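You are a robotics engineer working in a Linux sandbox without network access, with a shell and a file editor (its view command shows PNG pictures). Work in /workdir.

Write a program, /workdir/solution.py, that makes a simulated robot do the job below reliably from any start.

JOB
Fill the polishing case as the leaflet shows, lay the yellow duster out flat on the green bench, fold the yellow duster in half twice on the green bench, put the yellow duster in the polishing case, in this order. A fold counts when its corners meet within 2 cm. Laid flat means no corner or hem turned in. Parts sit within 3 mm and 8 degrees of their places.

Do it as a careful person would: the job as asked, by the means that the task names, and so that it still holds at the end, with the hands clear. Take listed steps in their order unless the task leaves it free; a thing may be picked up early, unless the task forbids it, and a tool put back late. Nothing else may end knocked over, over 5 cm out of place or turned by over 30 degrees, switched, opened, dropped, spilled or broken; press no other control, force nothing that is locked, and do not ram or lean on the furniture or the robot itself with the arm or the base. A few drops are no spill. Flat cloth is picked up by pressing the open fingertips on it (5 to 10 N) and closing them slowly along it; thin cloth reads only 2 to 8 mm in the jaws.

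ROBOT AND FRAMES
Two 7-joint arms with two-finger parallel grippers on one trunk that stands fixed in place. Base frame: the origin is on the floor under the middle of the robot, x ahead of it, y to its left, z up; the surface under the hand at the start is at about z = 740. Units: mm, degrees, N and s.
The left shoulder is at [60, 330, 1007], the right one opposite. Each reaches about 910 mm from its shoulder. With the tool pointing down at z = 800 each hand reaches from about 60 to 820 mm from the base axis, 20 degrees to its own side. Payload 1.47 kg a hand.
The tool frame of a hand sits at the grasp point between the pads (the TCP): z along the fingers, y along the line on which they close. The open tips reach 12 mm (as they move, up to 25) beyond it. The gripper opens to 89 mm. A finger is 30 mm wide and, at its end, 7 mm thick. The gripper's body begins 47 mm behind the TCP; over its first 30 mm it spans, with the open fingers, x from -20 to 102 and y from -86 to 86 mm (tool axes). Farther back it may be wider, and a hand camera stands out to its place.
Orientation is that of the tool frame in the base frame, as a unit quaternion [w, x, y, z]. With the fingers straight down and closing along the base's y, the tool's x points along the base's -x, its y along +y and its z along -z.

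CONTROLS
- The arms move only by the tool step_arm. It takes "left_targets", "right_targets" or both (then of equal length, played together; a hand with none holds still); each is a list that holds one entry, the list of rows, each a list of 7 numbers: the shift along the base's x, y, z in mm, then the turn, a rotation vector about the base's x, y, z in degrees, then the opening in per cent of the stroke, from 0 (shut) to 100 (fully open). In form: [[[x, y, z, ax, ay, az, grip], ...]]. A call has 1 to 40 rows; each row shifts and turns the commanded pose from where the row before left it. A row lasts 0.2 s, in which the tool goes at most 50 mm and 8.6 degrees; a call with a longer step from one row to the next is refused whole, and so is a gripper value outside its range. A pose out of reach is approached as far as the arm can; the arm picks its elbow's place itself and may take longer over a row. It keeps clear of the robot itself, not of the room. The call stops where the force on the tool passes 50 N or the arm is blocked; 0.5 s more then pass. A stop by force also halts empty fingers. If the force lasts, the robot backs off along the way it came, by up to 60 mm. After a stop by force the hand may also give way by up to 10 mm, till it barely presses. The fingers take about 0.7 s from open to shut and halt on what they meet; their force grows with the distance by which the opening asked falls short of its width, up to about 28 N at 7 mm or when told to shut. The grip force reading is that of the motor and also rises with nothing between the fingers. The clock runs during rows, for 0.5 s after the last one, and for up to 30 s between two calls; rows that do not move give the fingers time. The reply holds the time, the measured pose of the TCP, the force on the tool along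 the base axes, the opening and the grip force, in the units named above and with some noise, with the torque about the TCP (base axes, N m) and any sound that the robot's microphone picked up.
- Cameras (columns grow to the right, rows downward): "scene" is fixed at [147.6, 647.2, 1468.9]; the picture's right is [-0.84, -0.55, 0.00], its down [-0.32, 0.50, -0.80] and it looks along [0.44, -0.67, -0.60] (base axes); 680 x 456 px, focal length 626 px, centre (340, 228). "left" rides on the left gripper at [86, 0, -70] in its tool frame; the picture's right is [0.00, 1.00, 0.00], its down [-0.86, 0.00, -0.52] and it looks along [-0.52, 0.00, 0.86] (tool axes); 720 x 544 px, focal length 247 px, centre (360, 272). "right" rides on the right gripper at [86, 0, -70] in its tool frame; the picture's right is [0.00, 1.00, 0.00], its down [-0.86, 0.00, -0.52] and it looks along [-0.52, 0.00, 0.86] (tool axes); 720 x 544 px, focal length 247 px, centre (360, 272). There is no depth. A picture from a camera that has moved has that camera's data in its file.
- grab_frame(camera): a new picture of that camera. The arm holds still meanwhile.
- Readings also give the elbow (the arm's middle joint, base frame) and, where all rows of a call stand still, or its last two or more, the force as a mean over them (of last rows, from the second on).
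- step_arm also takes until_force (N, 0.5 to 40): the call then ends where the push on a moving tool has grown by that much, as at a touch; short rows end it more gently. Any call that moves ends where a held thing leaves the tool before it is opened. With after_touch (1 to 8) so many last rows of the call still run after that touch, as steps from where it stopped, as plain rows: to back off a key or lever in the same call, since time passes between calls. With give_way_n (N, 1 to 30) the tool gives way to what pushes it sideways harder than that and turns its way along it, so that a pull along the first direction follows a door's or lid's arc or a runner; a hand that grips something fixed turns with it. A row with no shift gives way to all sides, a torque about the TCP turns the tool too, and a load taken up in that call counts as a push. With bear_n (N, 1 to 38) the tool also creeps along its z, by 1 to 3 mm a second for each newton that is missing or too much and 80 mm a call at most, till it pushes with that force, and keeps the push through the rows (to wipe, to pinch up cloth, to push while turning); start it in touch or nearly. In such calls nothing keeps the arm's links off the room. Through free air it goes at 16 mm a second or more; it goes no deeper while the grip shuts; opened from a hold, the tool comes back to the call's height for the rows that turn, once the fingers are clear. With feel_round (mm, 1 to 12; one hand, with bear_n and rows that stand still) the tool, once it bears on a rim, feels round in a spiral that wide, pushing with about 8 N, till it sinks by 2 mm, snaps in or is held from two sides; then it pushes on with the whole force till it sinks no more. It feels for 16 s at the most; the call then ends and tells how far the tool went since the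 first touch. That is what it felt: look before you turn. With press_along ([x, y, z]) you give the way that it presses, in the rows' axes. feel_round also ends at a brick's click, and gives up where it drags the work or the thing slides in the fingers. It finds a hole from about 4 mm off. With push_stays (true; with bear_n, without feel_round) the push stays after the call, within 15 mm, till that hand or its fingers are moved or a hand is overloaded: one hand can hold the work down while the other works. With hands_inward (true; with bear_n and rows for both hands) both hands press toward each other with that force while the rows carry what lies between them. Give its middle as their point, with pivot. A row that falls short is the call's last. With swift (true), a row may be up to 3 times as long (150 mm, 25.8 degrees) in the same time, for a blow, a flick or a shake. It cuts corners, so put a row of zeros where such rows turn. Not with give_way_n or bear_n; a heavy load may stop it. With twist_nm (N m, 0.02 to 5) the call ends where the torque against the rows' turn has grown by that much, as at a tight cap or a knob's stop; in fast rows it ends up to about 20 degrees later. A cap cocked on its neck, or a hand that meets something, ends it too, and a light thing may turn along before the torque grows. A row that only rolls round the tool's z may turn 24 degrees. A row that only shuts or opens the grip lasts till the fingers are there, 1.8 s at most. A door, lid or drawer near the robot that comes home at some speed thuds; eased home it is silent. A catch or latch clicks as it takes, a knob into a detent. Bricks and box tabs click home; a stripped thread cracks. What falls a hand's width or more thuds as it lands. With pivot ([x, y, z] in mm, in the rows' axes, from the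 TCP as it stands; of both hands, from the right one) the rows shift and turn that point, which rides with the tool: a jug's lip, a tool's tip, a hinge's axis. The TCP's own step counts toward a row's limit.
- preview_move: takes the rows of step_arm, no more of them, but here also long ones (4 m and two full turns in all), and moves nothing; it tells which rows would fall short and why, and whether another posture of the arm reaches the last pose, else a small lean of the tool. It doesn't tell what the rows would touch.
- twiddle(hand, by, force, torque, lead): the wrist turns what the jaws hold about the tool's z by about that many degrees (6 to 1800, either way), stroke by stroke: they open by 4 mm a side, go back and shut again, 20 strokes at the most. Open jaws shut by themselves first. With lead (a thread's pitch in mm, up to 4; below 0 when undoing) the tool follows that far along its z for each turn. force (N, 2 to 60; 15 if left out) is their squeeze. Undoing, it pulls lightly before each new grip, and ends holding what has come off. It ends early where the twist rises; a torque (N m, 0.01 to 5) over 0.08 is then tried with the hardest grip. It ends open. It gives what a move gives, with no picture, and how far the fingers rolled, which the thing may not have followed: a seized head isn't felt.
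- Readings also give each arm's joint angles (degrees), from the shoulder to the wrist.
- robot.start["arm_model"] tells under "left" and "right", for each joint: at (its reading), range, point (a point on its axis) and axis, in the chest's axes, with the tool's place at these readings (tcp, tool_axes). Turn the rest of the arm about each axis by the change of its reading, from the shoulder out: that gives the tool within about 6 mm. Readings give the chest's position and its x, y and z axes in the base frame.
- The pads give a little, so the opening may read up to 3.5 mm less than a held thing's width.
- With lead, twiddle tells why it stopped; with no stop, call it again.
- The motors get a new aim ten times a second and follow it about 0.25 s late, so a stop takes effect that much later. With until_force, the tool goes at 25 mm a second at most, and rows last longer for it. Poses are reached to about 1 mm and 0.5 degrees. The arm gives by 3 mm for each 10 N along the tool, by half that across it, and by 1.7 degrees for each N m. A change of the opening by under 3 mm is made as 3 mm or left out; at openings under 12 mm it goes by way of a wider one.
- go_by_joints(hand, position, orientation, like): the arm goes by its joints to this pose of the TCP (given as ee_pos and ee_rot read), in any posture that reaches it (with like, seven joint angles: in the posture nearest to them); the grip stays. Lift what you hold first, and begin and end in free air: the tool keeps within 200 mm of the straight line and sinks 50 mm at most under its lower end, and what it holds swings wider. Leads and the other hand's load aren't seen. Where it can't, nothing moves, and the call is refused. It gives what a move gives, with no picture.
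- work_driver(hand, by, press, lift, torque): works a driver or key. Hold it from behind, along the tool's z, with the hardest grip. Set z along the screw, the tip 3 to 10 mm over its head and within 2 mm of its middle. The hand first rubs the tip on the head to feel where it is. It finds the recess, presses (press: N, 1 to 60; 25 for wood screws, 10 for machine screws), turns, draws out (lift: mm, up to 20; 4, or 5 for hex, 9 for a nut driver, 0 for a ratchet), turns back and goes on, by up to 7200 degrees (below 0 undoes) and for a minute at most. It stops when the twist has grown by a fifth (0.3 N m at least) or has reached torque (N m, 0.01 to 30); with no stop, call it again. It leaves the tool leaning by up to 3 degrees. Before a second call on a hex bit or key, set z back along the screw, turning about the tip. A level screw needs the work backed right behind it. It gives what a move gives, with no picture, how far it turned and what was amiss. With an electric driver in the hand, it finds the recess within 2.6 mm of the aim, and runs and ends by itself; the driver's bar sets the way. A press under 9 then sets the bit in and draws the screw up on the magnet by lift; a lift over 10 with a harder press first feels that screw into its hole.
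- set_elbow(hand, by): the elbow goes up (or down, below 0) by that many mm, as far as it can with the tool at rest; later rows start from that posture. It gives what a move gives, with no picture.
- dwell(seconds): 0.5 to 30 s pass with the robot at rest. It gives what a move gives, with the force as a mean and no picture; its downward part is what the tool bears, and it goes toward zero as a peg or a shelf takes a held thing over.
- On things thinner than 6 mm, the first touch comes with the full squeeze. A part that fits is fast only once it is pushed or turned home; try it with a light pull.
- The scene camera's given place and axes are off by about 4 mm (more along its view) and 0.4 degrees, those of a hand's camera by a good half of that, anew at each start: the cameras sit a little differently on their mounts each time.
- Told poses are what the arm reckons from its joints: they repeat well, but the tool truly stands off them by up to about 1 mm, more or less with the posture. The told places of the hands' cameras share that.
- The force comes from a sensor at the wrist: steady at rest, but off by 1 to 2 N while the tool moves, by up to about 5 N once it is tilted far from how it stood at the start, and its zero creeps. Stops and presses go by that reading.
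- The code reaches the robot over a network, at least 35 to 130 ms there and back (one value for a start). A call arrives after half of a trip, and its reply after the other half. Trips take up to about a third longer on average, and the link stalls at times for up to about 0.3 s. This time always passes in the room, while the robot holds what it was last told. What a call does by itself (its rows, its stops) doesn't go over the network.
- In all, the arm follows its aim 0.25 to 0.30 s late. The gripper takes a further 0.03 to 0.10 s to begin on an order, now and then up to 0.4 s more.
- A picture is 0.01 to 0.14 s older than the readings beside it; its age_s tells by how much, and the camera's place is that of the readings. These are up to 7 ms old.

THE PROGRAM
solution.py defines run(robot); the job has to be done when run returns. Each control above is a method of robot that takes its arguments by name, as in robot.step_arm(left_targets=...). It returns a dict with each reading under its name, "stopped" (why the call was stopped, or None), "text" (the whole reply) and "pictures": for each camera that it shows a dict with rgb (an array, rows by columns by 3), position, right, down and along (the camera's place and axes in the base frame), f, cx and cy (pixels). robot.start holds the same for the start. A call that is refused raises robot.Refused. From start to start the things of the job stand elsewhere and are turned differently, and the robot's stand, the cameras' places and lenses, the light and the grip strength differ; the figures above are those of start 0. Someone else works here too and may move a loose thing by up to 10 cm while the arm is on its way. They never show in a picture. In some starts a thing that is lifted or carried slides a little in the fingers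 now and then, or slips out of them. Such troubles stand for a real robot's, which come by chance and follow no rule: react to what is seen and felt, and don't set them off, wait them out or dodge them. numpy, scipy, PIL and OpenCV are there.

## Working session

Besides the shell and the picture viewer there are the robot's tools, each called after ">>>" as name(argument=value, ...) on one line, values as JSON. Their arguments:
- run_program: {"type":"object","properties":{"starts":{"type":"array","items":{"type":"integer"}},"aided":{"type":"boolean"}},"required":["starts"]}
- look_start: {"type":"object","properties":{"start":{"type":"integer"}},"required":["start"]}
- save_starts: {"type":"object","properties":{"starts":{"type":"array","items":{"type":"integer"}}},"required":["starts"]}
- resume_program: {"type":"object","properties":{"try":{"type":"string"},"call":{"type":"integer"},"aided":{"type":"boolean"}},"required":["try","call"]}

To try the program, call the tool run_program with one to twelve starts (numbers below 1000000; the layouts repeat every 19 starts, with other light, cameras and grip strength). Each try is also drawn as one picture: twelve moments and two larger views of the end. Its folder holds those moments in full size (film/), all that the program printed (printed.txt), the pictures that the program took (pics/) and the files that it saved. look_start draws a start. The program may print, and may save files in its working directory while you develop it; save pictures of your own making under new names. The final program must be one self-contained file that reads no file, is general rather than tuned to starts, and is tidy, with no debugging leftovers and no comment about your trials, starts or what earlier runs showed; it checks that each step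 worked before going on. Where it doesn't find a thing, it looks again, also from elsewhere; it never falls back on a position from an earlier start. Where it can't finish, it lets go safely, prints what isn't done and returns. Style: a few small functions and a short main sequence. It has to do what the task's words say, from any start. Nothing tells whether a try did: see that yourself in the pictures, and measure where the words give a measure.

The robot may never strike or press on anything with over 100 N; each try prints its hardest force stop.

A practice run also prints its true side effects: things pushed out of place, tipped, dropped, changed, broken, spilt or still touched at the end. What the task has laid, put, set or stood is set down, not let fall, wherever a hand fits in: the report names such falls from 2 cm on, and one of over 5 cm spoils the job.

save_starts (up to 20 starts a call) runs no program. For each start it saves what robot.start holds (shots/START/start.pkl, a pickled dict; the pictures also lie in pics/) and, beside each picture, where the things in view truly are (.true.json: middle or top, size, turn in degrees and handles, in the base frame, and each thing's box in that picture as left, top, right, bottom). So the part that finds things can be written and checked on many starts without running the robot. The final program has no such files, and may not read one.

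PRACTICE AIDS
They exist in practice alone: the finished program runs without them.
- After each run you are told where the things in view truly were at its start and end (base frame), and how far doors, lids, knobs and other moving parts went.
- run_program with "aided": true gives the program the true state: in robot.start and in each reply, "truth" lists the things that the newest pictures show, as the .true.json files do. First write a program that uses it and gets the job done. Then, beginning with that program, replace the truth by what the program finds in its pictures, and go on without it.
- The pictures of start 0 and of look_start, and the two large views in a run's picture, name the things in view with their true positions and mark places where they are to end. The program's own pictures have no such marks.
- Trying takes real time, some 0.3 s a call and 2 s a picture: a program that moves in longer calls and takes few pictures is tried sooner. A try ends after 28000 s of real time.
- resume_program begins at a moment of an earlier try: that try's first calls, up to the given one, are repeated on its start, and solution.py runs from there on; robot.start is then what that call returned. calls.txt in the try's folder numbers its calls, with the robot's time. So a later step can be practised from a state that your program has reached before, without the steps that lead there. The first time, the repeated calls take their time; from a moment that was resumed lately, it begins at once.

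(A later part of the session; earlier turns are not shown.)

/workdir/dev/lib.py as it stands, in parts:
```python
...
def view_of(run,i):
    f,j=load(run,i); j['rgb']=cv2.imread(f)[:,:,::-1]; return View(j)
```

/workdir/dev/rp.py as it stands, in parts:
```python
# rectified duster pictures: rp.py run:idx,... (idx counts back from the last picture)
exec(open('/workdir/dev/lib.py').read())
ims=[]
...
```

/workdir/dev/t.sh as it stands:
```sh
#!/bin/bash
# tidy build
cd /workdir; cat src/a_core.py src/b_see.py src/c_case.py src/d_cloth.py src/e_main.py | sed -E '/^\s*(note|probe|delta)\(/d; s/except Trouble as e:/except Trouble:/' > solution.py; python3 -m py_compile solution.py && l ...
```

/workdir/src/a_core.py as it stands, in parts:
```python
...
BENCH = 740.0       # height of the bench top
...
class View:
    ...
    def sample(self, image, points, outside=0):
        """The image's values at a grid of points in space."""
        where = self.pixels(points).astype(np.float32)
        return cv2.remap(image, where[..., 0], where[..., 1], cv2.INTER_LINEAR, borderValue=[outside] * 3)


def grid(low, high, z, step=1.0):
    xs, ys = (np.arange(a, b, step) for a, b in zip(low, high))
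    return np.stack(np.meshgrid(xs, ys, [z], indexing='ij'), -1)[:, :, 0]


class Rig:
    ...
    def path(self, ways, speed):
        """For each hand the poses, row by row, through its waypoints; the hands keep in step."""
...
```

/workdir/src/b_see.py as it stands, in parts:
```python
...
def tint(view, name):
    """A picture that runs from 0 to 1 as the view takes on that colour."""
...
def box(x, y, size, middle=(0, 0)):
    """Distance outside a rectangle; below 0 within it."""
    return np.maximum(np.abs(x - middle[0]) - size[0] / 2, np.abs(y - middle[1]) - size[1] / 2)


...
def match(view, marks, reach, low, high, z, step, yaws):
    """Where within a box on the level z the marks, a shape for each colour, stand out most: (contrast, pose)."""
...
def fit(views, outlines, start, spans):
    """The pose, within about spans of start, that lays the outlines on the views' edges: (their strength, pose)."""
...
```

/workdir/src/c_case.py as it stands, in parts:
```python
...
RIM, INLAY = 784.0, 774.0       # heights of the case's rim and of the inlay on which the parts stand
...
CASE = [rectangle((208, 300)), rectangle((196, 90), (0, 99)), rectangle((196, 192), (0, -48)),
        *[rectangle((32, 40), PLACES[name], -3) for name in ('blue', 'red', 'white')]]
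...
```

```bash
cd /workdir && cat src/b_see.py src/c_case.py && cat dev/b.sh dev/hook.py dev/wrap.py dev/x_full.py
```

```text
# ---------------------------------------------------------------- seeing

def tint(view, name):
    """A picture that runs from 0 to 1 as the view takes on that colour."""
    r, g, b = np.moveaxis(np.log(cv2.GaussianBlur(view.rgb, (0, 0), 0.7) + 4), -1, 0)
    pale = b - 4.5 - 1.5 * np.maximum(r - b - 0.1, 0) - 2 * np.maximum(g - r, 0)
    score = {'red': (r - g - 0.45) / 0.3,
             'blue': (b - g - 0.05) / 0.3,
             'white': pale / 0.75,
             'cream': (pale + 0.1) / 0.55,
             'brown': (r - g - 0.12) / 0.15,
             'green': (g - r) / 0.12}[name]
    return np.clip(score, 0, 1)


def box(x, y, size, middle=(0, 0)):
    """Distance outside a rectangle; below 0 within it."""
    return np.maximum(np.abs(x - middle[0]) - size[0] / 2, np.abs(y - middle[1]) - size[1] / 2)


def ring(inner, outer):
    return lambda x, y: np.abs(np.hypot(x, y) - (inner + outer) / 2) - (outer - inner) / 2


def match(view, marks, reach, low, high, z, step, yaws):
    """Where within a box on the level z the marks, a shape for each colour, stand out most: (contrast, pose)."""
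    rim = reach // step
    points = grid(np.subtract(low, rim * step), np.add(high, rim * step), z, step)
    pictures = {colour: view.sample(tint(view, colour), points) for colour in marks}
    x, y = step * np.mgrid[-rim:rim + 1, -rim:rim + 1]
    found = []
    for yaw in yaws:
        (c, s), contrast = toward(yaw), 1.0
        for colour, shape in marks.items():
            distance = shape(-c * x - s * y, c * y - s * x)
            body, border = distance < 0, (distance > 0) & (distance < 3 + 2 * step)
            kernel = np.float32(body / body.sum() - border / border.sum())
            contrast = np.minimum(contrast, cv2.matchTemplate(pictures[colour], kernel, cv2.TM_CCORR))
        i, j = np.unravel_index(contrast.argmax(), contrast.shape)
        found.append((contrast[i, j], pose(points[i + rim, j + rim], z, yaw)))
    return max(found, key=lambda f: f[0])


def loop(*corners):
    """A closed outline as points 3 mm apart."""
    ends = zip(corners, corners[1:] + corners[:1])
    sides = [np.linspace(a, b, int(np.linalg.norm(np.subtract(b, a)) / 3), endpoint=False) for a, b in ends]
    return np.vstack(sides + [corners[:1]])


def rectangle(size, middle=(0, 0), z=0):
    return loop(*[(middle[0] + i * size[0] / 2, middle[1] + j * size[1] / 2, z)
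                  for i, j in ((1, 1), (-1, 1), (-1, -1), (1, -1))])


def circle(radius):
    return np.insert(radius * toward(np.linspace(0, 360, 49)).T, 2, 0, axis=1)


def fit(views, outlines, start, spans):
    """The pose, within about spans of start, that lays the outlines on the views' edges: (their strength, pose)."""
    pieces = np.vstack([np.stack([o[:-1], o[1:]], 1) for o in outlines]).reshape(-1, 3)
    slopes = [np.gradient(cv2.GaussianBlur(np.sqrt(v.rgb), (0, 0), 1.0), axis=(1, 0)) for v in views]
    moves = np.eye(len(spans), 7)[np.nonzero(spans)] * np.pad(spans, (0, 7 - len(spans)))

    def misfit(amounts):
        points, total = place(pieces, start + amounts @ moves), 0.0
        for view, slope in zip(views, slopes):
            ends = view.pixels(points).reshape(-1, 2, 2)
            run, middle = ends[:, 1] - ends[:, 0], ends.mean(1)[None].astype(np.float32)
            run /= np.linalg.norm(run, axis=1, keepdims=True) + 1e-9
            gx, gy = (cv2.remap(g, middle, None, cv2.INTER_LINEAR)[0] for g in slope)
            total -= np.sqrt(np.linalg.norm(gx * run[:, 1:] - gy * run[:, :1], axis=1) + 0.05).mean()
        return total

    trials = np.random.default_rng(0).triangular(-1, 0, 1, (2000, len(moves)))
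    simplex = np.eye(len(moves) + 1, len(moves), -1) / 6
    fits = [optimize.minimize(misfit, t, method='Nelder-Mead', options=dict(initial_simplex=t + simplex, xatol=0.005))
            for t in sorted(trials, key=misfit)[:12]]
    best = min(fits, key=lambda f: f.fun)
    return -best.fun / len(views), start + best.x @ moves

# ---------------------------------------------------------------- the case and its parts

RIM, INLAY = 784.0, 774.0       # heights of the case's rim and of the inlay on which the parts stand
PLACES = {'blue': (4.5, 98), 'red': (-36, 98), 'white': (-76.5, 98), 'wheel': (62, 98)}
CASE = [rectangle((208, 300)), rectangle((196, 90), (0, 99)), rectangle((196, 192), (0, -48)),
        *[rectangle((32, 40), PLACES[name], -3) for name in ('blue', 'red', 'white')]]
UPRIGHT, WHEEL = (22, 30, 62), (54, 54, 20)
BAR_SIZES = [UPRIGHT, (62, 30, 22), (62, 22, 30)]
LEVELS = BENCH, BENCH + 12, INLAY, INLAY + 16       # bench, board, inlay, the sockets' tops
OVER = 880.0                    # fingertips at this height carry a part clear over the others


class Case:
    """The case's pose (x away from the robot, y to the right) and the x of the bench's front edge."""

    def __init__(self, rig):
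        self.find(rig)
        spot = self.at(*PLACES['red'])
        one, other = (fit([rig.look_from('right', spot, OVER, yaw)], CASE, self.pose, (8, 8, 8, 1.5))[1] for yaw in (270, 90))
        rig.calibrate('right', 270, one[:2], other[:2], (one[2] + other[2]) / 2 - RIM)
        self.pose = pose((one[:2] + other[:2]) / 2, RIM, other[3])
        note('calibrated', one, other, rig.camera_error['right'])

    def at(self, x, y):
        return place((x, y, 0), self.pose)[:2]

    def find(self, rig):
        def wood(x, y):
            return np.maximum(box(x, y, (208, 300)), -box(x, y, (196, 90), (0, 99)))

        for xy in (560, -270), (640, -350), (480, -100), (560, -500):
            view = rig.look_from('right', xy, 1120, 180)
            contrast, self.pose = match(view, {'brown': wood}, 200, (300, -600), (750, 50), RIM, 3, range(140, 221, 2))
            strength, self.pose = fit([view], CASE, self.pose, (14, 14, 0, 6))
            lane = grid(self.pose[:2] + (-400, 170), self.pose[:2] + (-100, 380), BENCH)
            beyond = np.median(view.sample(tint(view, 'green'), lane), axis=1) < 0.4
            note('case', contrast, strength, self.pose)
            if contrast > 0.4 and strength > 0.7 and beyond.any():
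                self.front = lane[beyond][:, 0, 0].max()
                return
        raise Trouble('the case is not to be seen')

    def measure(self, rig, view):
        """Take the case's pose anew from a close picture. False if the case had gone and had to be sought."""
        strength, found = fit([view], CASE, self.pose, (8, 8, 3, 2))
        note('measure', strength, found, found - self.pose)
        if strength > 0.55:
            self.pose = pose(found, RIM, found[3])
        else:
            self.find(rig)
        return strength > 0.55


class Part:
    """A bar or the wheel; its pose is that of its top face's middle."""

    def __init__(self, name, size, where):
        self.name, self.size, self.pose = name, size, where
        self.upright = size in (UPRIGHT, WHEEL)

    def top(self):
        if self.name == 'wheel':
            return [circle(27), circle(13.5)]
        return [rectangle(np.subtract(self.size[:2], 0.4))]

    def seat(self, case):
        return pose(case.at(*PLACES[self.name]), INLAY + self.size[2], case.pose[3])

    def seated(self, case):
        off = self.pose - self.seat(case)
        return self.upright and np.linalg.norm(off[:2]) < 3.5 and abs(off[2]) < 7


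def sight(view, name, low, high, step):
    """The likeliest place of a part within a box: (contrast, part)."""
    found = []
    for size, base in itertools.product([WHEEL] if name == 'wheel' else BAR_SIZES, LEVELS):
        if name == 'wheel':
            marks, yaws = {'cream': ring(13.5, 27), 'brown': ring(6.5, 13.5)}, [180]
        else:
            marks, yaws = {name: lambda x, y: box(x, y, size)}, range(90, 270, 10)
        contrast, where = match(view, marks, 44, low, high, base + size[2], step, yaws)
        found.append((contrast, Part(name, size, where)))
    return max(found, key=lambda f: f[0] - 0.1 * f[1].upright)      # a lying bar's end looks like an upright one


def inspect(rig, case, name, xy):
    """Measure a part from straight above; None if it is not near xy."""
    low, high = np.maximum(xy - 65, (case.front + 8, -np.inf)), xy + 65
    for _ in range(3):
        view = rig.look_from('right', xy, OVER, 90)
        contrast, part = sight(view, name, low, high, 1)
        off, xy = np.linalg.norm(part.pose[:2] - xy), part.pose[:2]
        note('inspect', name, contrast, off, part.size)
        if contrast < 0.4:
            break
        if off < 9 and name == 'wheel':
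            views = [view, rig.look_from('right', xy - (0, 80), OVER, 90)]
            _, top = fit(views, part.top(), part.pose, (5, 5, 16, 0, 28, 28))
            slant = (place((0, 0, 10), top) - top[:3])[:2]
            part.upright = np.linalg.norm(slant) < 1.2
            part.pose = pose(top[:2] + slant * (not part.upright), top[2], heading(slant))
            return part
        if off < 9 and contrast > 0.56:
            _, part.pose = fit([view], part.top(), part.pose, (3, 3, 16, 8))
            return part
    return None


def survey(rig, case, names):
    """Look over the bench, from one place after another, until all these parts are found."""
    parts, y = {}, case.pose[1]
    for camera in (20, -230), (20, 20), (230, -200), (230, 60), (20, -420), (20, 220):
        view = rig.look_from('right', (case.front + camera[0], y + camera[1]), 1040, 90)
        low, high = (case.front + 8, y + camera[1] - 110), (min(case.pose[0] + 98, case.front + camera[0] + 150), y + camera[1] + 230)
        for name in [n for n in names if n not in parts]:
            contrast, part = sight(view, name, low, high, 2)
            note('survey', name, contrast, part.pose)
            part = contrast > 0.3 and inspect(rig, case, name, part.pose[:2])
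            if part:
                parts[name] = part
        if len(parts) == len(names):
            return parts
    raise Trouble(f'not to be seen: {", ".join(n for n in names if n not in parts)}')


def best_grip(part, others, case):
    """The grip with room round the fingers: the hand's pose, and whether the part can go in when held so."""
    around = np.vstack([place(np.vstack(CASE), case.pose)] + [place(p.top()[0], p.pose) for p in others if p is not part])
    grips = []
    for spin in range(0, 360, 180 if not part.upright else 15 if part.name == 'wheel' else 90):
        width = part.size[1 if spin % 180 == 0 else 0]
        hold = offset(part.pose, (0, 0, min(26, 0.65 * part.size[2])), spin, width + 12)
        x, y, z = attitude(hold).inv().apply(around - hold[:3]).T
        room = np.max([np.abs(x) - 15, np.abs(y) - hold[6] / 2 - 7 + 0.35 * z, z], axis=0).min()
        roll = abs((hold[3] - heading(hold[:2] - SHOULDER['right'])) % 360 - 180)
        ready = part.upright and width == part.size[1]
        if roll < 155:
            grips.append((min(room, 8) + 7 * ready - roll / 100, hold, ready))
    return max(grips, key=lambda g: g[0])[1:]


def take(rig, hold):
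    """Come in along the fingers, grip and lift. Returns the hand's pose at the grip."""
    near = offset(hold, (0, 0, -34), gap=hold[6])
    rig.go('right', pose(near, OVER, near[3], gap=hold[6]), near, stay())
    if rig.go('right', hold, until_force=8):
        note('touched', rig.at('right') - hold)
        rig.go('right', offset(rig.at('right'), (0, 0, -2)))
    rig.go('right', stay(0), stay(), stay())
    gripped = rig.at('right')
    note('shut', rig.gap('right'))
    if abs(rig.gap('right') - (hold[6] - 12)) > 7:
        release(rig)
        raise Trouble('the fingers did not shut on the part')
    rig.rise(['right'], OVER)
    if rig.gap('right') < 10:
        raise Trouble('the part has slipped')
    return gripped


def release(rig):
    rig.go('right', stay(rig.gap('right') + 12), stay())
    rig.rise(['right'], OVER)


def set_down(rig, spot, lean=0.0):
    """Lower what the hand holds till it touches the bench, and let go."""
    rig.rise(['right'], OVER)
    rig.go('right', pose(spot, OVER, 180, lean), pose(z=BENCH + 70, lean=lean), stay(), stay())
    rig.go('right', pose(z=BENCH + 3, lean=lean), until_force=4)
    note('set down', rig.at('right'))
    release(rig)


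def stand_up(rig, spot, width):
    """Take the bar that lies at this spot slantwise by its near end, and swing it upright."""
    take(rig, pose(spot - (12, 0), BENCH + 14, 180, -50, gap=width + 12))
    set_down(rig, spot, 40)


def insert(rig, case, part, gripped):
    """Bring the held part over its place and push it home."""
    for _ in range(3):
        home = carried(gripped, part.pose, part.seat(case))
        rig.go('right', pose(home, OVER, *home[3:]))
        if case.measure(rig, rig.look('right')):
            break
    note('held', held_error(rig, part, gripped), rig.gap('right'))
    home = carried(gripped, part.pose, part.seat(case))
    rig.go('right', pose(home, home[2] + (44 if part.name == 'wheel' else 28), *home[3:]), stay(), stay())
    rig.go('right', pose(home, home[2] - 9, *home[3:]), until_force=10)
    note('down', rig.at('right')[:3] - home[:3])
    if rig.at('right')[2] > home[2] + 6:
        rig.go('right', stay(), stay(), bear_n=12, feel_round=4)
        note('felt', rig.at('right')[:3] - home[:3])
    if rig.at('right')[2] > home[2] + 6 or rig.gap('right') < 10:
        raise Trouble('the part does not go in')
    release(rig)


def fit_part(rig, case, parts, name):
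    """Bring one part to its place; after each go, look where it is."""
    clearing = np.array([case.front + 130, case.pose[1] - 290])
    for _ in range(8):
        part = parts[name] = inspect(rig, case, name, parts[name].pose[:2]) or survey(rig, case, [name])[name]
        note(name, part.size, part.pose, part.pose[:3] - truth(name))
        if part.seated(case):
            return
        hold, ready = best_grip(part, parts.values(), case)
        note('grip', ready, hold)
        part.pose[3] = hold[3]
        try:
            gripped = take(rig, hold)
            if ready:
                insert(rig, case, part, gripped)
                part.pose = part.seat(case)
            else:
                part.pose[:2] = clearing
                set_down(rig, clearing)
                if part.size not in (UPRIGHT, WHEEL):
                    stand_up(rig, clearing, part.size[1])
        except Trouble as e:
            note('TROUBLE', e)
            if rig.asked['right'] == 0 and rig.gap('right') > 10:
                part.pose[:2] = clearing
                set_down(rig, clearing)
            rig.rise(['right'], 940)
            rig.unwind('right', REST['right'])
    raise Trouble(f'the {name} part is not in its place')


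def fill_case(rig, case):
    parts = survey(rig, case, PLACES)
    for name in [*PLACES] * 2:      # the second round finds what a later part has disturbed
        fit_part(rig, case, parts, name)
#!/bin/bash
cd /workdir; cat src/a_core.py src/b_see.py src/c_case.py src/d_cloth.py src/e_main.py dev/hook.py dev/wrap.py dev/fake.py $@ > solution.py; python3 -m py_compile solution.py && ls -d runs/* | tail -1

import os, re
TRUTH = {}
NAMES = {'blue': 'blue compound bar', 'red': 'red compound bar', 'white': 'white compound bar', 'wheel': 'hard buffing wheel'}
def fmt(a):
    if isinstance(a, np.ndarray): return str([round(float(v), 1) for v in a.ravel() if not np.isnan(v)])
    if isinstance(a, tuple): return ' '.join(map(fmt, a))
    if isinstance(a, (float, np.floating)): return '%.2f' % a
    return str(a)
QUIET = ()
def note(*a):
    line = ' '.join(map(fmt, a))
    open('notes.txt', 'a').write(line + '\n')
    if a[0] in LOUD: print(line)
LOUD = ('felt', 'touched', 'force stop', 'TROUBLE')
class Spy:
    def __init__(s, r): s.r = r
    def __getattr__(s, k): return getattr(s.r, k)
    n = 0
    def step_arm(s, **kw):
        rep = s.r.step_arm(**kw)
        import inspect as I
        names = [f.function for f in I.stack(0)[2:7] if f.function not in ('move', 'go', 'play', 'together', 'press', 'rise')]
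        open('joints.txt', 'a').write('%.0f %s %s\n' % (rep['time_s'], names[0], ' | '.join('%s g%.1f %s' % (np.round(rep[h + '_ee_pos']).astype(int).tolist(), rep[h + '_finger_gap'], np.round(rep[h + '_joint angles']).astype(int).tolist()) for h in HANDS).replace(',', '') + ' ' + str(rep['stopped'] or '')))
        return rep
    def grab_frame(s, **kw):
        rep = s.r.grab_frame(**kw)
        for t in rep.get('truth', []): TRUTH[t['name'], 'top' in t] = t
        return rep
def truth(name):
    t = TRUTH.get((NAMES[name], False))
    return np.full(3, np.nan) if t is None else np.array([*t['centre'][:2], t['foot_top_z'][1]])
def TC(): return np.array(TRUTH['yellow duster', False]['own_corners'], float)
def tc(tag, patch=None):
    if ('yellow duster', False) not in TRUTH: return
    c = TC(); sp = max(np.linalg.norm(a - b) for a in c for b in c)
    if tag == 'flat': s = 'seen-true %s area %.2f' % ((corners_of(patch) - c[:, :2]).round().astype(int).tolist(), len(patch) / 9e4)
    elif tag.startswith('fold1'):
        e = unit((c[2] + c[3] - c[0] - c[1])[:2]); f = lambda v: (round(v[:2] @ e), round(v[:2] @ left_of(e)))
        s = 'bottom-top near %s far %s len %.0f' % (f(c[1] - c[0]), f(c[2] - c[3]), np.linalg.norm(c[3] - c[0]))
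    else: s = 'spread %.0f B1,T2,B2-T1 %s' % (sp, str((c[[1, 3, 2]] - c[0]).round().astype(int).tolist()).replace(' ', ''))
    print(tag, s)
RUN, START = map(int, re.search(r'(\d+)_start(\d+)', os.getcwd()).groups())
def report(rig, e):
    note('TROUBLE', e); print('TROUBLE', e, [rig.at(h).round().astype(int).tolist() for h in HANDS], [l[60:] for l in rig.state['text'].split('\n') if 'reach' in l])
P = dict()
AIDED = [False]
def probe(rig, tag):
    if not AIDED[0]: return
    rig.robot.grab_frame(camera='left'); c = TC(); g = '%.1f %.1f' % (rig.gap('left'), rig.gap('right'))
    if tag == 'hang1': print(tag, g, 'B-T z near %.0f far %.0f' % (c[1, 2] - c[0, 2], c[2, 2] - c[3, 2]))
    elif tag == 'lift2': print(tag, g, str((c[2:] - rig.at('left')[:3]).round().astype(int).tolist()).replace(' ', ''), end='; ')
    elif tag == 'b0': LAST[0] = c
    elif tag == 'b': print('b', str((c - LAST[0])[:2, :2].round().astype(int).tolist()).replace(' ', ''), end='; ')
    elif tag == 'let2': print(str((c[[1, 3, 2]] - c[0]).round().astype(int).tolist()).replace(' ', ''), end='; ')
LAST = [None]
def delta(rig, tag):
    if not AIDED[0]: return
    rig.robot.grab_frame(camera='right'); c = TC(); d = np.vstack([c[[0, 3, 2]] - c[1], c[1]])[:, :2]
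    if tag: print(tag, '%.1f %.1f' % (rig.gap('left'), rig.gap('right')), '|'.join('%d,%d' % tuple(v) for v in (d - LAST[0]).round()), end='; ')
    LAST[0] = d
def joints(rig, tag):
    note('joints', tag, *[np.array(rig.state[h + '_joint angles']).round() for h in HANDS])
def held_error(rig, part, gripped):
    t = TRUTH.get((NAMES[part.name], False))
    return t and (np.array(t['centre']) - place((0, 0, part.size[2] / 2), carried(part.pose, gripped, rig.at('right'))), t['tilt'])
def wrap(name, after):
    f = globals()[name]
    def g(*a, **k):
        try: r = f(*a, **k)
        except Trouble as e:
            print('TROUBLE in', name, e); raise
        after(r, *a); return r
    globals()[name] = g
wrap('take', lambda r, *a: None); wrap('insert', lambda r, *a: None); wrap('set_down', lambda r, *a: print('set down', end='; '))
wrap('slide', lambda r, *a: print('s', end=''))
wrap('measure_flat', lambda r, *a: len(r) > 6e4 and tc('flat', r))
_cs = check_size
def check_size(patch, length, width):
    print('size', np.round(sorted(cv2.minAreaRect(patch.astype(np.float32))[1])).tolist(), round(len(patch) / length / width, 2), end=' ')
    tc('fold1' if length > width else 'fold2'); _cs(patch, length, width)
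wrap('pinch', lambda r, rig, *a: print('pinch %.1f %.1f' % (rig.gap('left'), rig.gap('right')), end='; '))
_ci = check_in_case
def check_in_case(rig, case):
    try: _ci(rig, case)
    finally: tc('case')
_run = run
def run(robot):
    AIDED[0] = 'truth' in robot.start
    _run(Spy(robot))
```

```bash
cd /workdir && cp -r src dev/src_w8 && dev/t.sh && grep -n "note\|probe\|delta" solution.py; wc solution.py
```

```text
runs/156_start73
  869  5175 40029 solution.py
```

>>> run_program(starts=[193,195,199,200,201,204])

```text
start 193: the program ran to its end; ended at 512 s after 283 calls; force stops 0; side effects: none; picture: runs/157_start193/film.png
truly, at the start (base frame, mm): white compound bar middle [306.0, -245.0, 783.0], turned 136.0 degrees; red compound bar middle [339.0, -62.0, 783.0], turned -1.0 degrees; blue compound bar middle [295.0, -202.0, 783.0], turned -176.0 degrees; hard buffing wheel middle [306.0, -356.0, 762.0], turned 94.0 degrees; yellow duster middle [582.0, 388.0, 753.0], its own corners [[479.0, 299.0, 741.0], [695.0, 329.0, 741.0], [672.0, 485.0, 741.0], [472.0, 459.0, 741.0]], 40% lying open; green bench top [645.0, -142.0, 740.0], turned -90.0 degrees; polishing case top [484.0, -167.0, 758.0], turned -90.0 degrees; polishing case middle [484.0, -215.0, 779.0], turned -90.0 degrees; polishing board middle [442.0, -215.0, 746.0], turned -90.0 degrees; polishing leaflet middle [766.0, -93.0, 873.0], turned -91.0 degrees
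truly, at the end (base frame, mm): white compound bar middle [411.0, -314.0, 805.0], turned 91.0 degrees; red compound bar middle [451.0, -313.0, 805.0], turned -90.0 degrees; blue compound bar middle [492.0, -313.0, 805.0], turned 90.0 degrees; hard buffing wheel middle [549.0, -313.0, 784.0], turned 93.0 degrees; yellow duster middle [496.0, -166.0, 764.0], its own corners [[421.0, -95.0, 759.0], [434.0, -100.0, 759.0], [420.0, -107.0, 762.0], [406.0, -117.0, 762.0]], 27% lying open; green bench top [645.0, -142.0, 740.0], turned -90.0 degrees; polishing case top [486.0, -168.0, 758.0], turned -90.0 degrees; polishing case middle [487.0, -215.0, 779.0], turned -90.0 degrees; polishing board middle [442.0, -215.0, 746.0], turned -90.0 degrees; polishing leaflet middle [766.0, -93.0, 873.0], turned -91.0 degrees; red tape gun middle [644.0, 629.0, 769.0], turned 10.0 degrees

start 195: the program ran to its end; ended at 439 s after 260 calls; force stops 0; side effects: none; picture: runs/157_start195/film.png
truly, at the start (base frame, mm): white compound bar middle [340.0, -250.0, 783.0], turned -78.0 degrees; red compound bar middle [324.0, -108.0, 783.0], turned -90.0 degrees; blue compound bar middle [334.0, -201.0, 783.0], turned -146.0 degrees; hard buffing wheel middle [298.0, -312.0, 762.0], turned 99.0 degrees; yellow duster middle [607.0, 356.0, 753.0], its own corners [[511.0, 260.0, 741.0], [724.0, 306.0, 741.0], [690.0, 459.0, 741.0], [493.0, 420.0, 741.0]], 40% lying open; green bench top [645.0, -92.0, 740.0], turned -90.0 degrees; polishing case top [484.0, -117.0, 758.0], turned -90.0 degrees; polishing case middle [484.0, -165.0, 779.0], turned -90.0 degrees; polishing board middle [442.0, -165.0, 746.0], turned -90.0 degrees; polishing leaflet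 middle [756.0, -65.0, 873.0], turned -88.0 degrees
truly, at the end (base frame, mm): white compound bar middle [408.0, -262.0, 805.0], turned -90.0 degrees; red compound bar middle [448.0, -262.0, 805.0], turned -90.0 degrees; blue compound bar middle [488.0, -262.0, 805.0], turned -90.0 degrees; hard buffing wheel middle [546.0, -262.0, 784.0], turned 94.0 degrees; yellow duster middle [507.0, -111.0, 763.0], its own corners [[439.0, -42.0, 759.0], [451.0, -47.0, 758.0], [437.0, -44.0, 762.0], [423.0, -48.0, 760.0]], 27% lying open; green bench top [645.0, -92.0, 740.0], turned -90.0 degrees; polishing case top [484.0, -117.0, 758.0], turned -90.0 degrees; polishing case middle [484.0, -164.0, 779.0], turned -90.0 degrees; polishing board middle [442.0, -165.0, 746.0], turned -90.0 degrees

start 199: the program ran to its end; ended at 445 s after 269 calls; force stops 0; side effects: none; picture: runs/157_start199/film.png
truly, at the start (base frame, mm): white compound bar middle [448.0, -257.0, 783.0], turned -87.0 degrees; red compound bar middle [393.0, -157.0, 783.0], turned -35.0 degrees; blue compound bar middle [405.0, -292.0, 783.0], turned -54.0 degrees; hard buffing wheel middle [395.0, -387.0, 762.0], turned -78.0 degrees; yellow duster middle [701.0, 299.0, 753.0], its own corners [[593.0, 216.0, 741.0], [810.0, 234.0, 741.0], [796.0, 390.0, 741.0], [596.0, 377.0, 741.0]], 40% lying open; green bench top [745.0, -192.0, 740.0], turned -90.0 degrees; polishing case top [584.0, -217.0, 758.0], turned -90.0 degrees; polishing board middle [542.0, -265.0, 746.0], turned -90.0 degrees; polishing case middle [584.0, -265.0, 779.0], turned -90.0 degrees
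truly, at the end (base frame, mm): white compound bar middle [508.0, -363.0, 805.0], turned -90.0 degrees; red compound bar middle [548.0, -362.0, 805.0], turned -90.0 degrees; blue compound bar middle [588.0, -363.0, 805.0], turned -90.0 degrees; hard buffing wheel middle [646.0, -363.0, 784.0], turned -75.0 degrees; yellow duster middle [596.0, -211.0, 763.0], its own corners [[516.0, -140.0, 759.0], [540.0, -142.0, 759.0], [527.0, -150.0, 762.0], [510.0, -162.0, 763.0]], 27% lying open; green bench top [745.0, -192.0, 740.0], turned -90.0 degrees; polishing case top [584.0, -217.0, 758.0], turned -90.0 degrees; polishing board middle [542.0, -265.0, 746.0], turned -90.0 degrees; polishing case middle [584.0, -265.0, 779.0], turned -90.0 degrees

start 200: the program ran to its end; ended at 443 s after 280 calls; force stops 0; side effects: none; picture: runs/157_start200/film.png
truly, at the start (base frame, mm): white compound bar middle [389.0, -192.0, 783.0], turned 29.0 degrees; red compound bar middle [354.0, -256.0, 783.0], turned 15.0 degrees; blue compound bar middle [380.0, -301.0, 783.0], turned 96.0 degrees; hard buffing wheel middle [382.0, -417.0, 762.0], turned -64.0 degrees; yellow duster middle [710.0, 309.0, 753.0], its own corners [[599.0, 231.0, 741.0], [816.0, 241.0, 741.0], [808.0, 397.0, 741.0], [607.0, 391.0, 741.0]], 39% lying open; green bench top [695.0, -192.0, 740.0], turned -90.0 degrees; polishing case top [534.0, -217.0, 758.0], turned -90.0 degrees; polishing board middle [492.0, -265.0, 746.0], turned -90.0 degrees; polishing case middle [534.0, -265.0, 779.0], turned -90.0 degrees
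truly, at the end (base frame, mm): white compound bar middle [457.0, -362.0, 805.0], turned 90.0 degrees; red compound bar middle [497.0, -362.0, 805.0], turned 90.0 degrees; blue compound bar middle [538.0, -363.0, 805.0], turned 90.0 degrees; hard buffing wheel middle [595.0, -363.0, 784.0], turned -47.0 degrees; yellow duster middle [528.0, -207.0, 763.0], its own corners [[470.0, -133.0, 759.0], [482.0, -138.0, 759.0], [443.0, -139.0, 759.0], [450.0, -141.0, 759.0]], 28% lying open; green bench top [695.0, -192.0, 740.0], turned -90.0 degrees; polishing case top [534.0, -217.0, 758.0], turned -90.0 degrees; polishing case middle [534.0, -265.0, 779.0], turned -90.0 degrees; polishing board middle [492.0, -265.0, 746.0], turned -90.0 degrees; polishing leaflet middle [807.0, -256.0, 873.0], turned -90.0 degrees

start 201: the program ran to its end; ended at 34 s after 22 calls; force stops 0; side effects: none; picture: runs/157_start201/film.png
truly, at the start (base frame, mm): white compound bar middle [357.0, -161.0, 783.0], turned 160.0 degrees; red compound bar middle [380.0, -300.0, 783.0], turned 72.0 degrees; blue compound bar middle [348.0, -207.0, 783.0], turned 34.0 degrees; hard buffing wheel middle [377.0, -453.0, 762.0], turned 164.0 degrees; yellow duster middle [657.0, 249.0, 753.0], its own corners [[525.0, 217.0, 741.0], [731.0, 146.0, 741.0], [781.0, 294.0, 741.0], [592.0, 363.0, 741.0]], 41% lying open; green bench top [695.0, -242.0, 740.0], turned -90.0 degrees; polishing case top [534.0, -268.0, 758.0], turned -90.0 degrees; polishing case middle [534.0, -315.0, 779.0], turned -90.0 degrees; polishing board middle [492.0, -315.0, 746.0], turned -90.0 degrees; polishing leaflet middle [804.0, -281.0, 873.0], turned -95.0 degrees
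truly, at the end (base frame, mm): white compound bar middle [357.0, -161.0, 783.0], turned 160.0 degrees; red compound bar middle [380.0, -300.0, 783.0], turned 72.0 degrees; blue compound bar middle [348.0, -207.0, 783.0], turned 34.0 degrees; hard buffing wheel middle [377.0, -453.0, 762.0], turned 164.0 degrees; yellow duster middle [657.0, 249.0, 753.0], its own corners [[525.0, 217.0, 741.0], [731.0, 146.0, 741.0], [781.0, 294.0, 741.0], [592.0, 363.0, 741.0]], 41% lying open; green bench top [695.0, -242.0, 740.0], turned -90.0 degrees; polishing case top [534.0, -268.0, 758.0], turned -90.0 degrees; polishing case middle [534.0, -315.0, 779.0], turned -90.0 degrees; red tape gun middle [694.0, 529.0, 769.0], turned 10.0 degrees; polishing board middle [492.0, -315.0, 746.0], turned -90.0 degrees
Not done: fill the case, lay the duster flat, fold it twice, put it in the case (the case is not to be seen)

start 204: the program ran to its end; ended at 138 s after 100 calls; force stops 0; side effects: lk blue on the floor; picture: runs/157_start204/film.png
truly, at the start (base frame, mm): white compound bar middle [328.0, -61.0, 783.0], turned 22.0 degrees; red compound bar middle [324.0, -121.0, 783.0], turned 32.0 degrees; blue compound bar middle [297.0, -252.0, 783.0], turned 106.0 degrees; hard buffing wheel middle [292.0, -330.0, 762.0], turned -29.0 degrees; yellow duster middle [605.0, 330.0, 753.0], its own corners [[510.0, 233.0, 741.0], [723.0, 283.0, 741.0], [687.0, 434.0, 741.0], [489.0, 392.0, 741.0]], 40% lying open; green bench top [645.0, -142.0, 740.0], turned -90.0 degrees; polishing case top [484.0, -167.0, 758.0], turned -90.0 degrees; polishing case middle [484.0, -215.0, 779.0], turned -90.0 degrees; polishing board middle [442.0, -215.0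, 746.0], turned -90.0 degrees; polishing leaflet middle [737.0, -229.0, 873.0], turned -93.0 degrees
truly, at the end (base frame, mm): white compound bar middle [328.0, -61.0, 783.0], turned 22.0 degrees; red compound bar middle [324.0, -121.0, 783.0], turned 32.0 degrees; blue compound bar middle [241.0, -163.0, 11.0], turned -47.0 degrees; hard buffing wheel middle [292.0, -330.0, 762.0], turned -29.0 degrees; yellow duster middle [605.0, 330.0, 753.0], its own corners [[510.0, 233.0, 741.0], [723.0, 283.0, 741.0], [687.0, 434.0, 741.0], [489.0, 392.0, 741.0]], 40% lying open; green bench top [645.0, -142.0, 740.0], turned -90.0 degrees; polishing case top [484.0, -167.0, 758.0], turned -90.0 degrees; red tape gun middle [644.0, 629.0, 769.0], turned 10.0 degrees
Not done: fill the case, lay the duster flat, fold it twice, put it in the case (not to be seen: blue)
```

View /workdir/runs/157_start204/film.png

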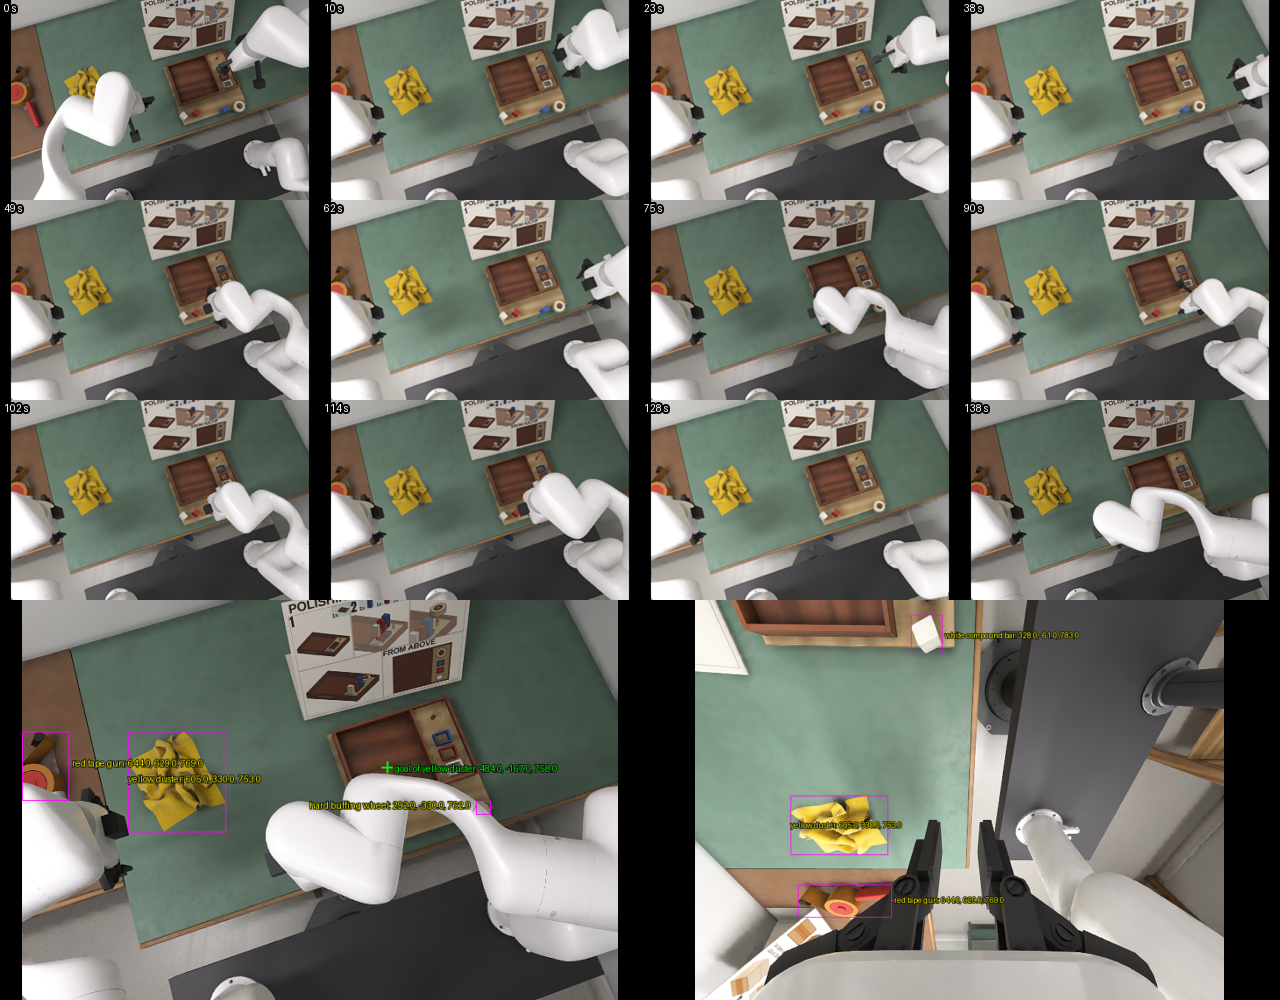

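```bash
cd /workdir && cat runs/157_start204/calls.txt | head -100 | cut -c1-150; ls runs/157_start204/pics | head -80; cat dev/lib.py dev/pm.py
```

```text
1 5.0 s go_by_joints
2 10.4 s go_by_joints
3 11.6 s step_arm
4 15.0 s step_arm
5 16.2 s step_arm
6 16.2 s grab_frame
7 18.3 s step_arm
8 22.9 s step_arm
9 24.1 s step_arm
10 24.1 s grab_frame
11 26.3 s step_arm
12 31.9 s step_arm
13 33.0 s step_arm
14 33.1 s grab_frame
15 35.7 s step_arm
16 37.7 s step_arm
17 39.0 s step_arm
18 39.0 s grab_frame
19 40.0 s step_arm
20 42.8 s step_arm
21 44.0 s step_arm
22 44.1 s grab_frame
23 45.3 s step_arm
24 46.3 s step_arm
25 47.5 s step_arm
26 47.5 s grab_frame
27 49.3 s step_arm
28 50.9 s step_arm
29 52.1 s step_arm
30 52.2 s grab_frame
31 53.6 s step_arm
32 55.2 s step_arm
33 56.4 s step_arm
34 56.4 s grab_frame
35 57.4 s step_arm
36 58.8 s step_arm
37 59.9 s step_arm
38 60.0 s grab_frame
39 62.2 s step_arm
40 64.2 s step_arm
41 65.4 s step_arm
42 65.5 s grab_frame
43 66.5 s step_arm
44 68.7 s step_arm
45 69.9 s step_arm
46 69.9 s grab_frame
47 71.1 s step_arm
48 72.1 s step_arm
49 73.3 s step_arm
50 73.4 s grab_frame
51 75.0 s step_arm
52 76.2 s step_arm
53 77.4 s step_arm
54 77.4 s grab_frame
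55 78.7 s step_arm
56 79.7 s step_arm
57 80.9 s step_arm
58 80.9 s grab_frame
59 82.3 s step_arm
60 84.1 s step_arm
61 85.3 s step_arm
62 85.3 s grab_frame
63 90.3 s step_arm
64 92.2 s step_arm
65 93.6 s step_arm
66 94.8 s step_arm
67 95.8 s step_arm
68 98.4 s go_by_joints
69 99.3 s step_arm
70 101.6 s step_arm
71 102.8 s step_arm
72 102.9 s grab_frame
73 104.9 s step_arm
74 106.7 s step_arm
75 107.9 s step_arm
76 107.9 s grab_frame
77 109.0 s step_arm
78 111.2 s step_arm
79 112.4 s step_arm
80 112.5 s grab_frame
81 113.5 s step_arm
82 115.9 s step_arm
83 117.1 s step_arm
84 117.2 s grab_frame
85 118.4 s step_arm
86 120.6 s step_arm
87 121.8 s step_arm
88 121.8 s grab_frame
89 123.0 s step_arm
90 126.6 s step_arm
91 127.8 s step_arm
92 127.8 s grab_frame
93 128.9 s step_arm
94 132.9 s step_arm
95 134.1 s step_arm
96 134.2 s grab_frame
97 135.4 s step_arm
98 136.2 s step_arm
99 137.6 s step_arm
100 138.4 s step_arm
000_left.json
000_left.png
000_right.json
000_right.png
000_scene.json
000_scene.png
009_right.json
009_right.png
014_right.json
014_right.png
019_right.json
019_right.png
024_right.json
024_right.png
029_right.json
029_right.png
033_right.json
033_right.png
038_right.json
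038_right.png
043_right.json
043_right.png
047_right.json
047_right.png
052_right.json
052_right.png
057_right.json
057_right.png
061_right.json
061_right.png
066_right.json
066_right.png
071_right.json
071_right.png
075_right.json
075_right.png
088_right.json
088_right.png
093_right.json
093_right.png
097_right.json
097_right.png
102_right.json
102_right.png
107_right.json
107_right.png
112_right.json
112_right.png
116_right.json
116_right.png
import json,glob,numpy as np,cv2,sys
src=''.join(open('/workdir/src/%s.py'%f).read() for f in ('a_core','b_see','c_case','d_cloth'))
def note(*a): pass
exec(src)
def load(run,i):
    f=glob.glob(f'/workdir/runs/{run}/pics/{i:03d}_*.png')[0]
    j=json.load(open(f[:-4]+'.json'))
    return f,j
def view_of(run,i):
    f,j=load(run,i); j['rgb']=cv2.imread(f)[:,:,::-1]; return View(j)
import cv2,glob,numpy as np,sys
d=sys.argv[1]; cols=int(sys.argv[2]); sc=float(sys.argv[3]); pick=eval(sys.argv[4]); crop=eval(sys.argv[5]) if len(sys.argv)>5 else (0,380,160,560)
ims=[]
for i in pick:
    f=glob.glob(f'runs/{d}/pics/{i:03d}_*.png')[0]; im=np.ascontiguousarray(cv2.imread(f)[crop[0]:crop[1],crop[2]:crop[3]]); im=cv2.resize(im,None,fx=sc,fy=sc,interpolation=cv2.INTER_AREA if sc<1 else cv2.INTER_CUBIC)
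    cv2.putText(im,str(i),(5,14),0,0.5,(0,0,255),1); ims.append(im)
while len(ims)%cols: ims.append(ims[0]*0)
cv2.imwrite('dev/a.png',np.vstack([np.hstack(ims[i:i+cols]) for i in range(0,len(ims),cols)]))
```

```bash
cd /workdir && python3 dev/pm.py 157_start204 3 0.8 "[29,33,38,43,47,52,57,61,66,71,75,88]" "(0,400,110,610)"
```

```text
(no output)
```

View /workdir/dev/a.png

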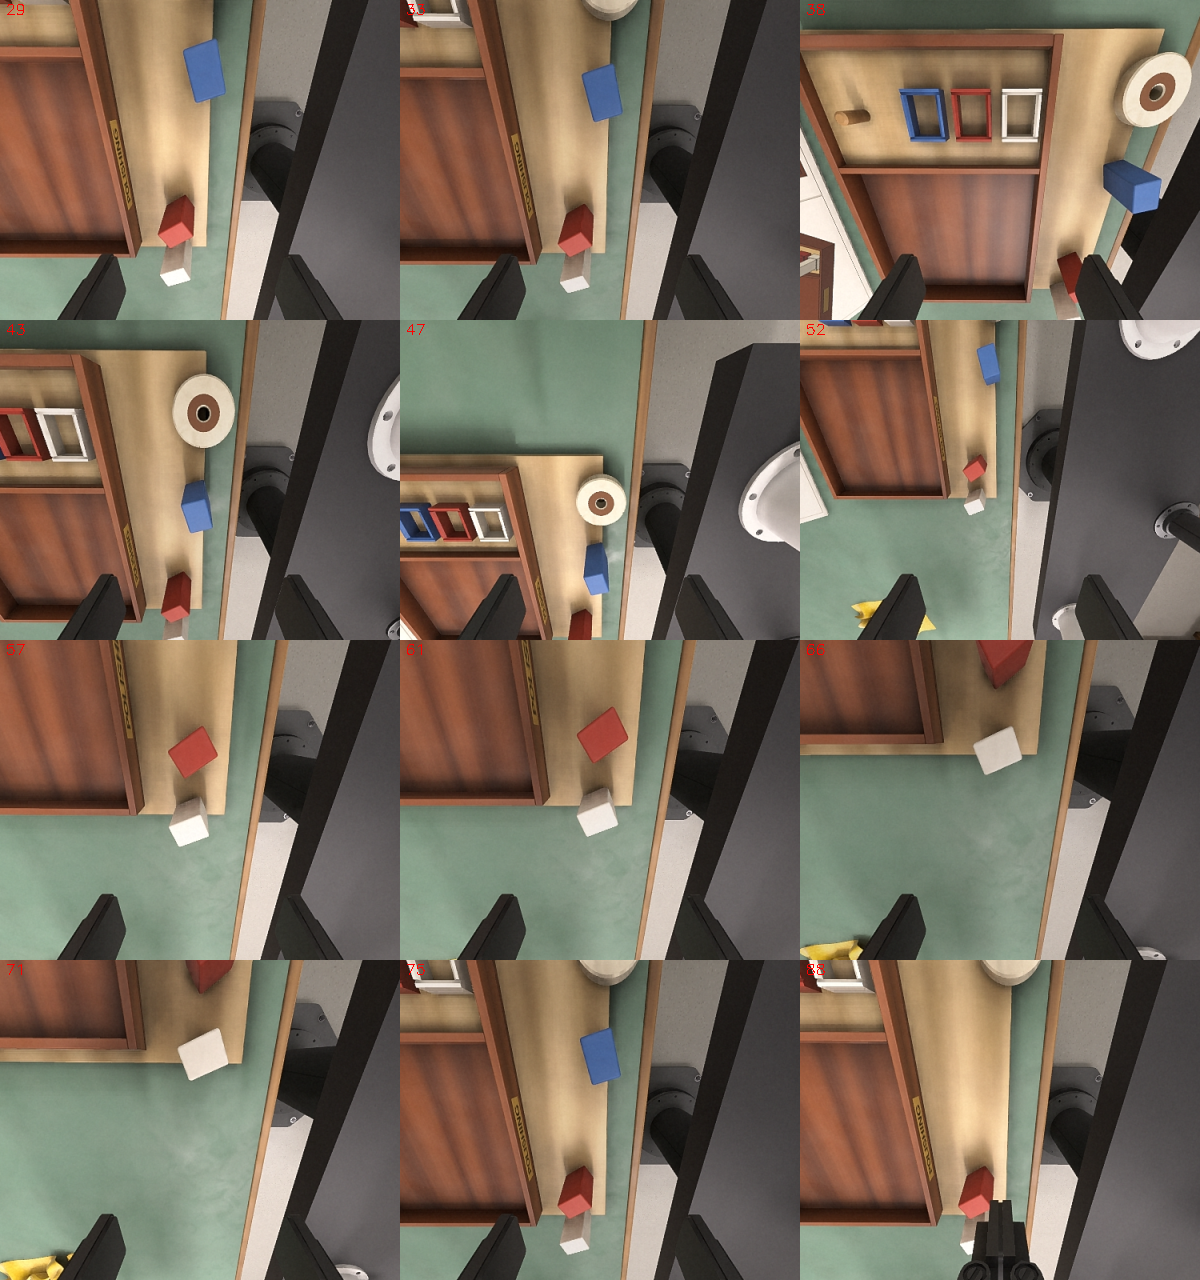

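```bash
cd /workdir && for f in runs/1[3-5]*/notes.txt; do grep -H "TROUBLE" $f | cut -c1-120; done | sort | awk '{print}' | head -60; ls runs/157_start201/pics
```

```text
runs/132_start54/notes.txt:TROUBLE the right hand did not get there: stopped in row 5 (right hand): the held thing left 
runs/133_start1/notes.txt:TROUBLE the left hand did not get there: out of reach
runs/133_start40/notes.txt:TROUBLE the left hand did not get there: stopped in row 4 (right hand): the held thing left t
runs/134_start54/notes.txt:TROUBLE the left hand did not get there: out of reach
runs/134_start54/notes.txt:TROUBLE the left hand did not get there: out of reach
runs/140_start41/notes.txt:TROUBLE the duster does not lie flat
runs/140_start41/notes.txt:TROUBLE the duster does not lie flat
runs/140_start41/notes.txt:TROUBLE the left hand did not get there: out of reach
runs/140_start41/notes.txt:TROUBLE the right hand did not get there: out of reach
runs/145_start1/notes.txt:TROUBLE the hands do not hold both layers
runs/146_start57/notes.txt:TROUBLE the part has slipped
runs/146_start58/notes.txt:TROUBLE the right hand did not get there: stopped in row 5 (right hand): the held thing left 
runs/146_start59/notes.txt:TROUBLE the fingers did not shut on the part
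runs/146_start60/notes.txt:TROUBLE the left hand did not get there: out of reach
runs/146_start61/notes.txt:TROUBLE the duster measures 238 by 163 mm
runs/146_start61/notes.txt:TROUBLE the duster measures 238 by 163 mm
runs/146_start61/notes.txt:TROUBLE the right hand did not get there: out of reach
runs/146_start62/notes.txt:TROUBLE the fingers did not shut on the part
runs/153_start62/notes.txt:TROUBLE the hands do not hold both layers
runs/153_start63/notes.txt:TROUBLE the fingers did not shut on the part
runs/153_start63/notes.txt:TROUBLE the pinch did not raise one clean ridge
runs/153_start65/notes.txt:TROUBLE the fingers did not shut on the part
runs/153_start65/notes.txt:TROUBLE the fingers did not shut on the part
runs/153_start65/notes.txt:TROUBLE the fingers did not shut on the part
runs/153_start65/notes.txt:TROUBLE the fingers did not shut on the part
runs/153_start65/notes.txt:TROUBLE the fingers did not shut on the part
runs/153_start65/notes.txt:TROUBLE the fingers did not shut on the part
runs/153_start65/notes.txt:TROUBLE the fingers did not shut on the part
runs/153_start65/notes.txt:TROUBLE the fingers did not shut on the part
runs/153_start65/notes.txt:TROUBLE the part has slipped
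runs/153_start65/notes.txt:TROUBLE the right hand did not get there: stopped in row 10 (right hand): the held thing left
runs/153_start73/notes.txt:TROUBLE the part does not go in
runs/153_start73/notes.txt:TROUBLE the part does not go in
runs/153_start73/notes.txt:TROUBLE the part does not go in
runs/153_start73/notes.txt:TROUBLE the part does not go in
runs/153_start73/notes.txt:TROUBLE the part does not go in
runs/153_start73/notes.txt:TROUBLE the right hand did not get there: stopped in row 3 (right hand): the held thing left 
runs/154_start74/notes.txt:TROUBLE the fingers did not shut on the part
runs/154_start74/notes.txt:TROUBLE the part has slipped
runs/154_start74/notes.txt:TROUBLE the part has slipped
runs/154_start74/notes.txt:TROUBLE the right hand did not get there: stopped in row 10 (right hand): the held thing left
000_left.json
000_left.png
000_right.json
000_right.png
000_scene.json
000_scene.png
008_right.json
008_right.png
013_right.json
013_right.png
018_right.json
018_right.png
023_right.json
023_right.png
```

```bash
cd /workdir && cat > dev/e20.py <<'E'
exec(open('/workdir/dev/lib.py').read())
import os
run=sys.argv[1]
ids=sorted({int(os.path.basename(f)[:3]) for f in glob.glob(f'runs/{run}/pics/*_right.png')})[1:5]
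def wood(x, y):
    return np.maximum(box(x, y, (208, 300)), -box(x, y, (196, 90), (0, 99)))
ims=[]
for i in ids:
    view=view_of(run,i)
    contrast, p = match(view, {'brown': wood}, 200, (300, -600), (750, 50), RIM, 3, range(140, 221, 2))
    strength, p2 = fit([view], CASE, p, (14, 14, 0, 6))
    lane = grid(p2[:2] + (-400, 170), p2[:2] + (-100, 380), BENCH)
    beyond = np.median(view.sample(tint(view, 'green'), lane), axis=1) < 0.4
    print(i,contrast,strength,p[:4].round(1),p2[:4].round(1),beyond.sum())
    ims.append(np.hstack([view.rgb[::2,::2,::-1],np.repeat(tint(view,'brown')[::2,::2,None]*255,3,2)]))
cv2.imwrite('dev/a.png',np.vstack(ims).astype(np.uint8))
E
python3 dev/e20.py 157_start201
```

```text
8 0.5608866 0.6663783629924034 [ 540. -420.  784.  180.] [ 537.9 -411.   784.   179.8] 179
13 0.5436294 0.6755443832027161 [ 555. -417.  784.  180.] [ 545.  -410.1  784.   179.5] 175
18 0.5898479 0.4876290547979487 [ 504. -423.  784.  180.] [ 500.  -411.6  784.   179.4] 214
23 0.54141206 0.6391705574216981 [ 540. -426.  784.  180.] [ 539.4 -413.7  784.   179.5] 230
```

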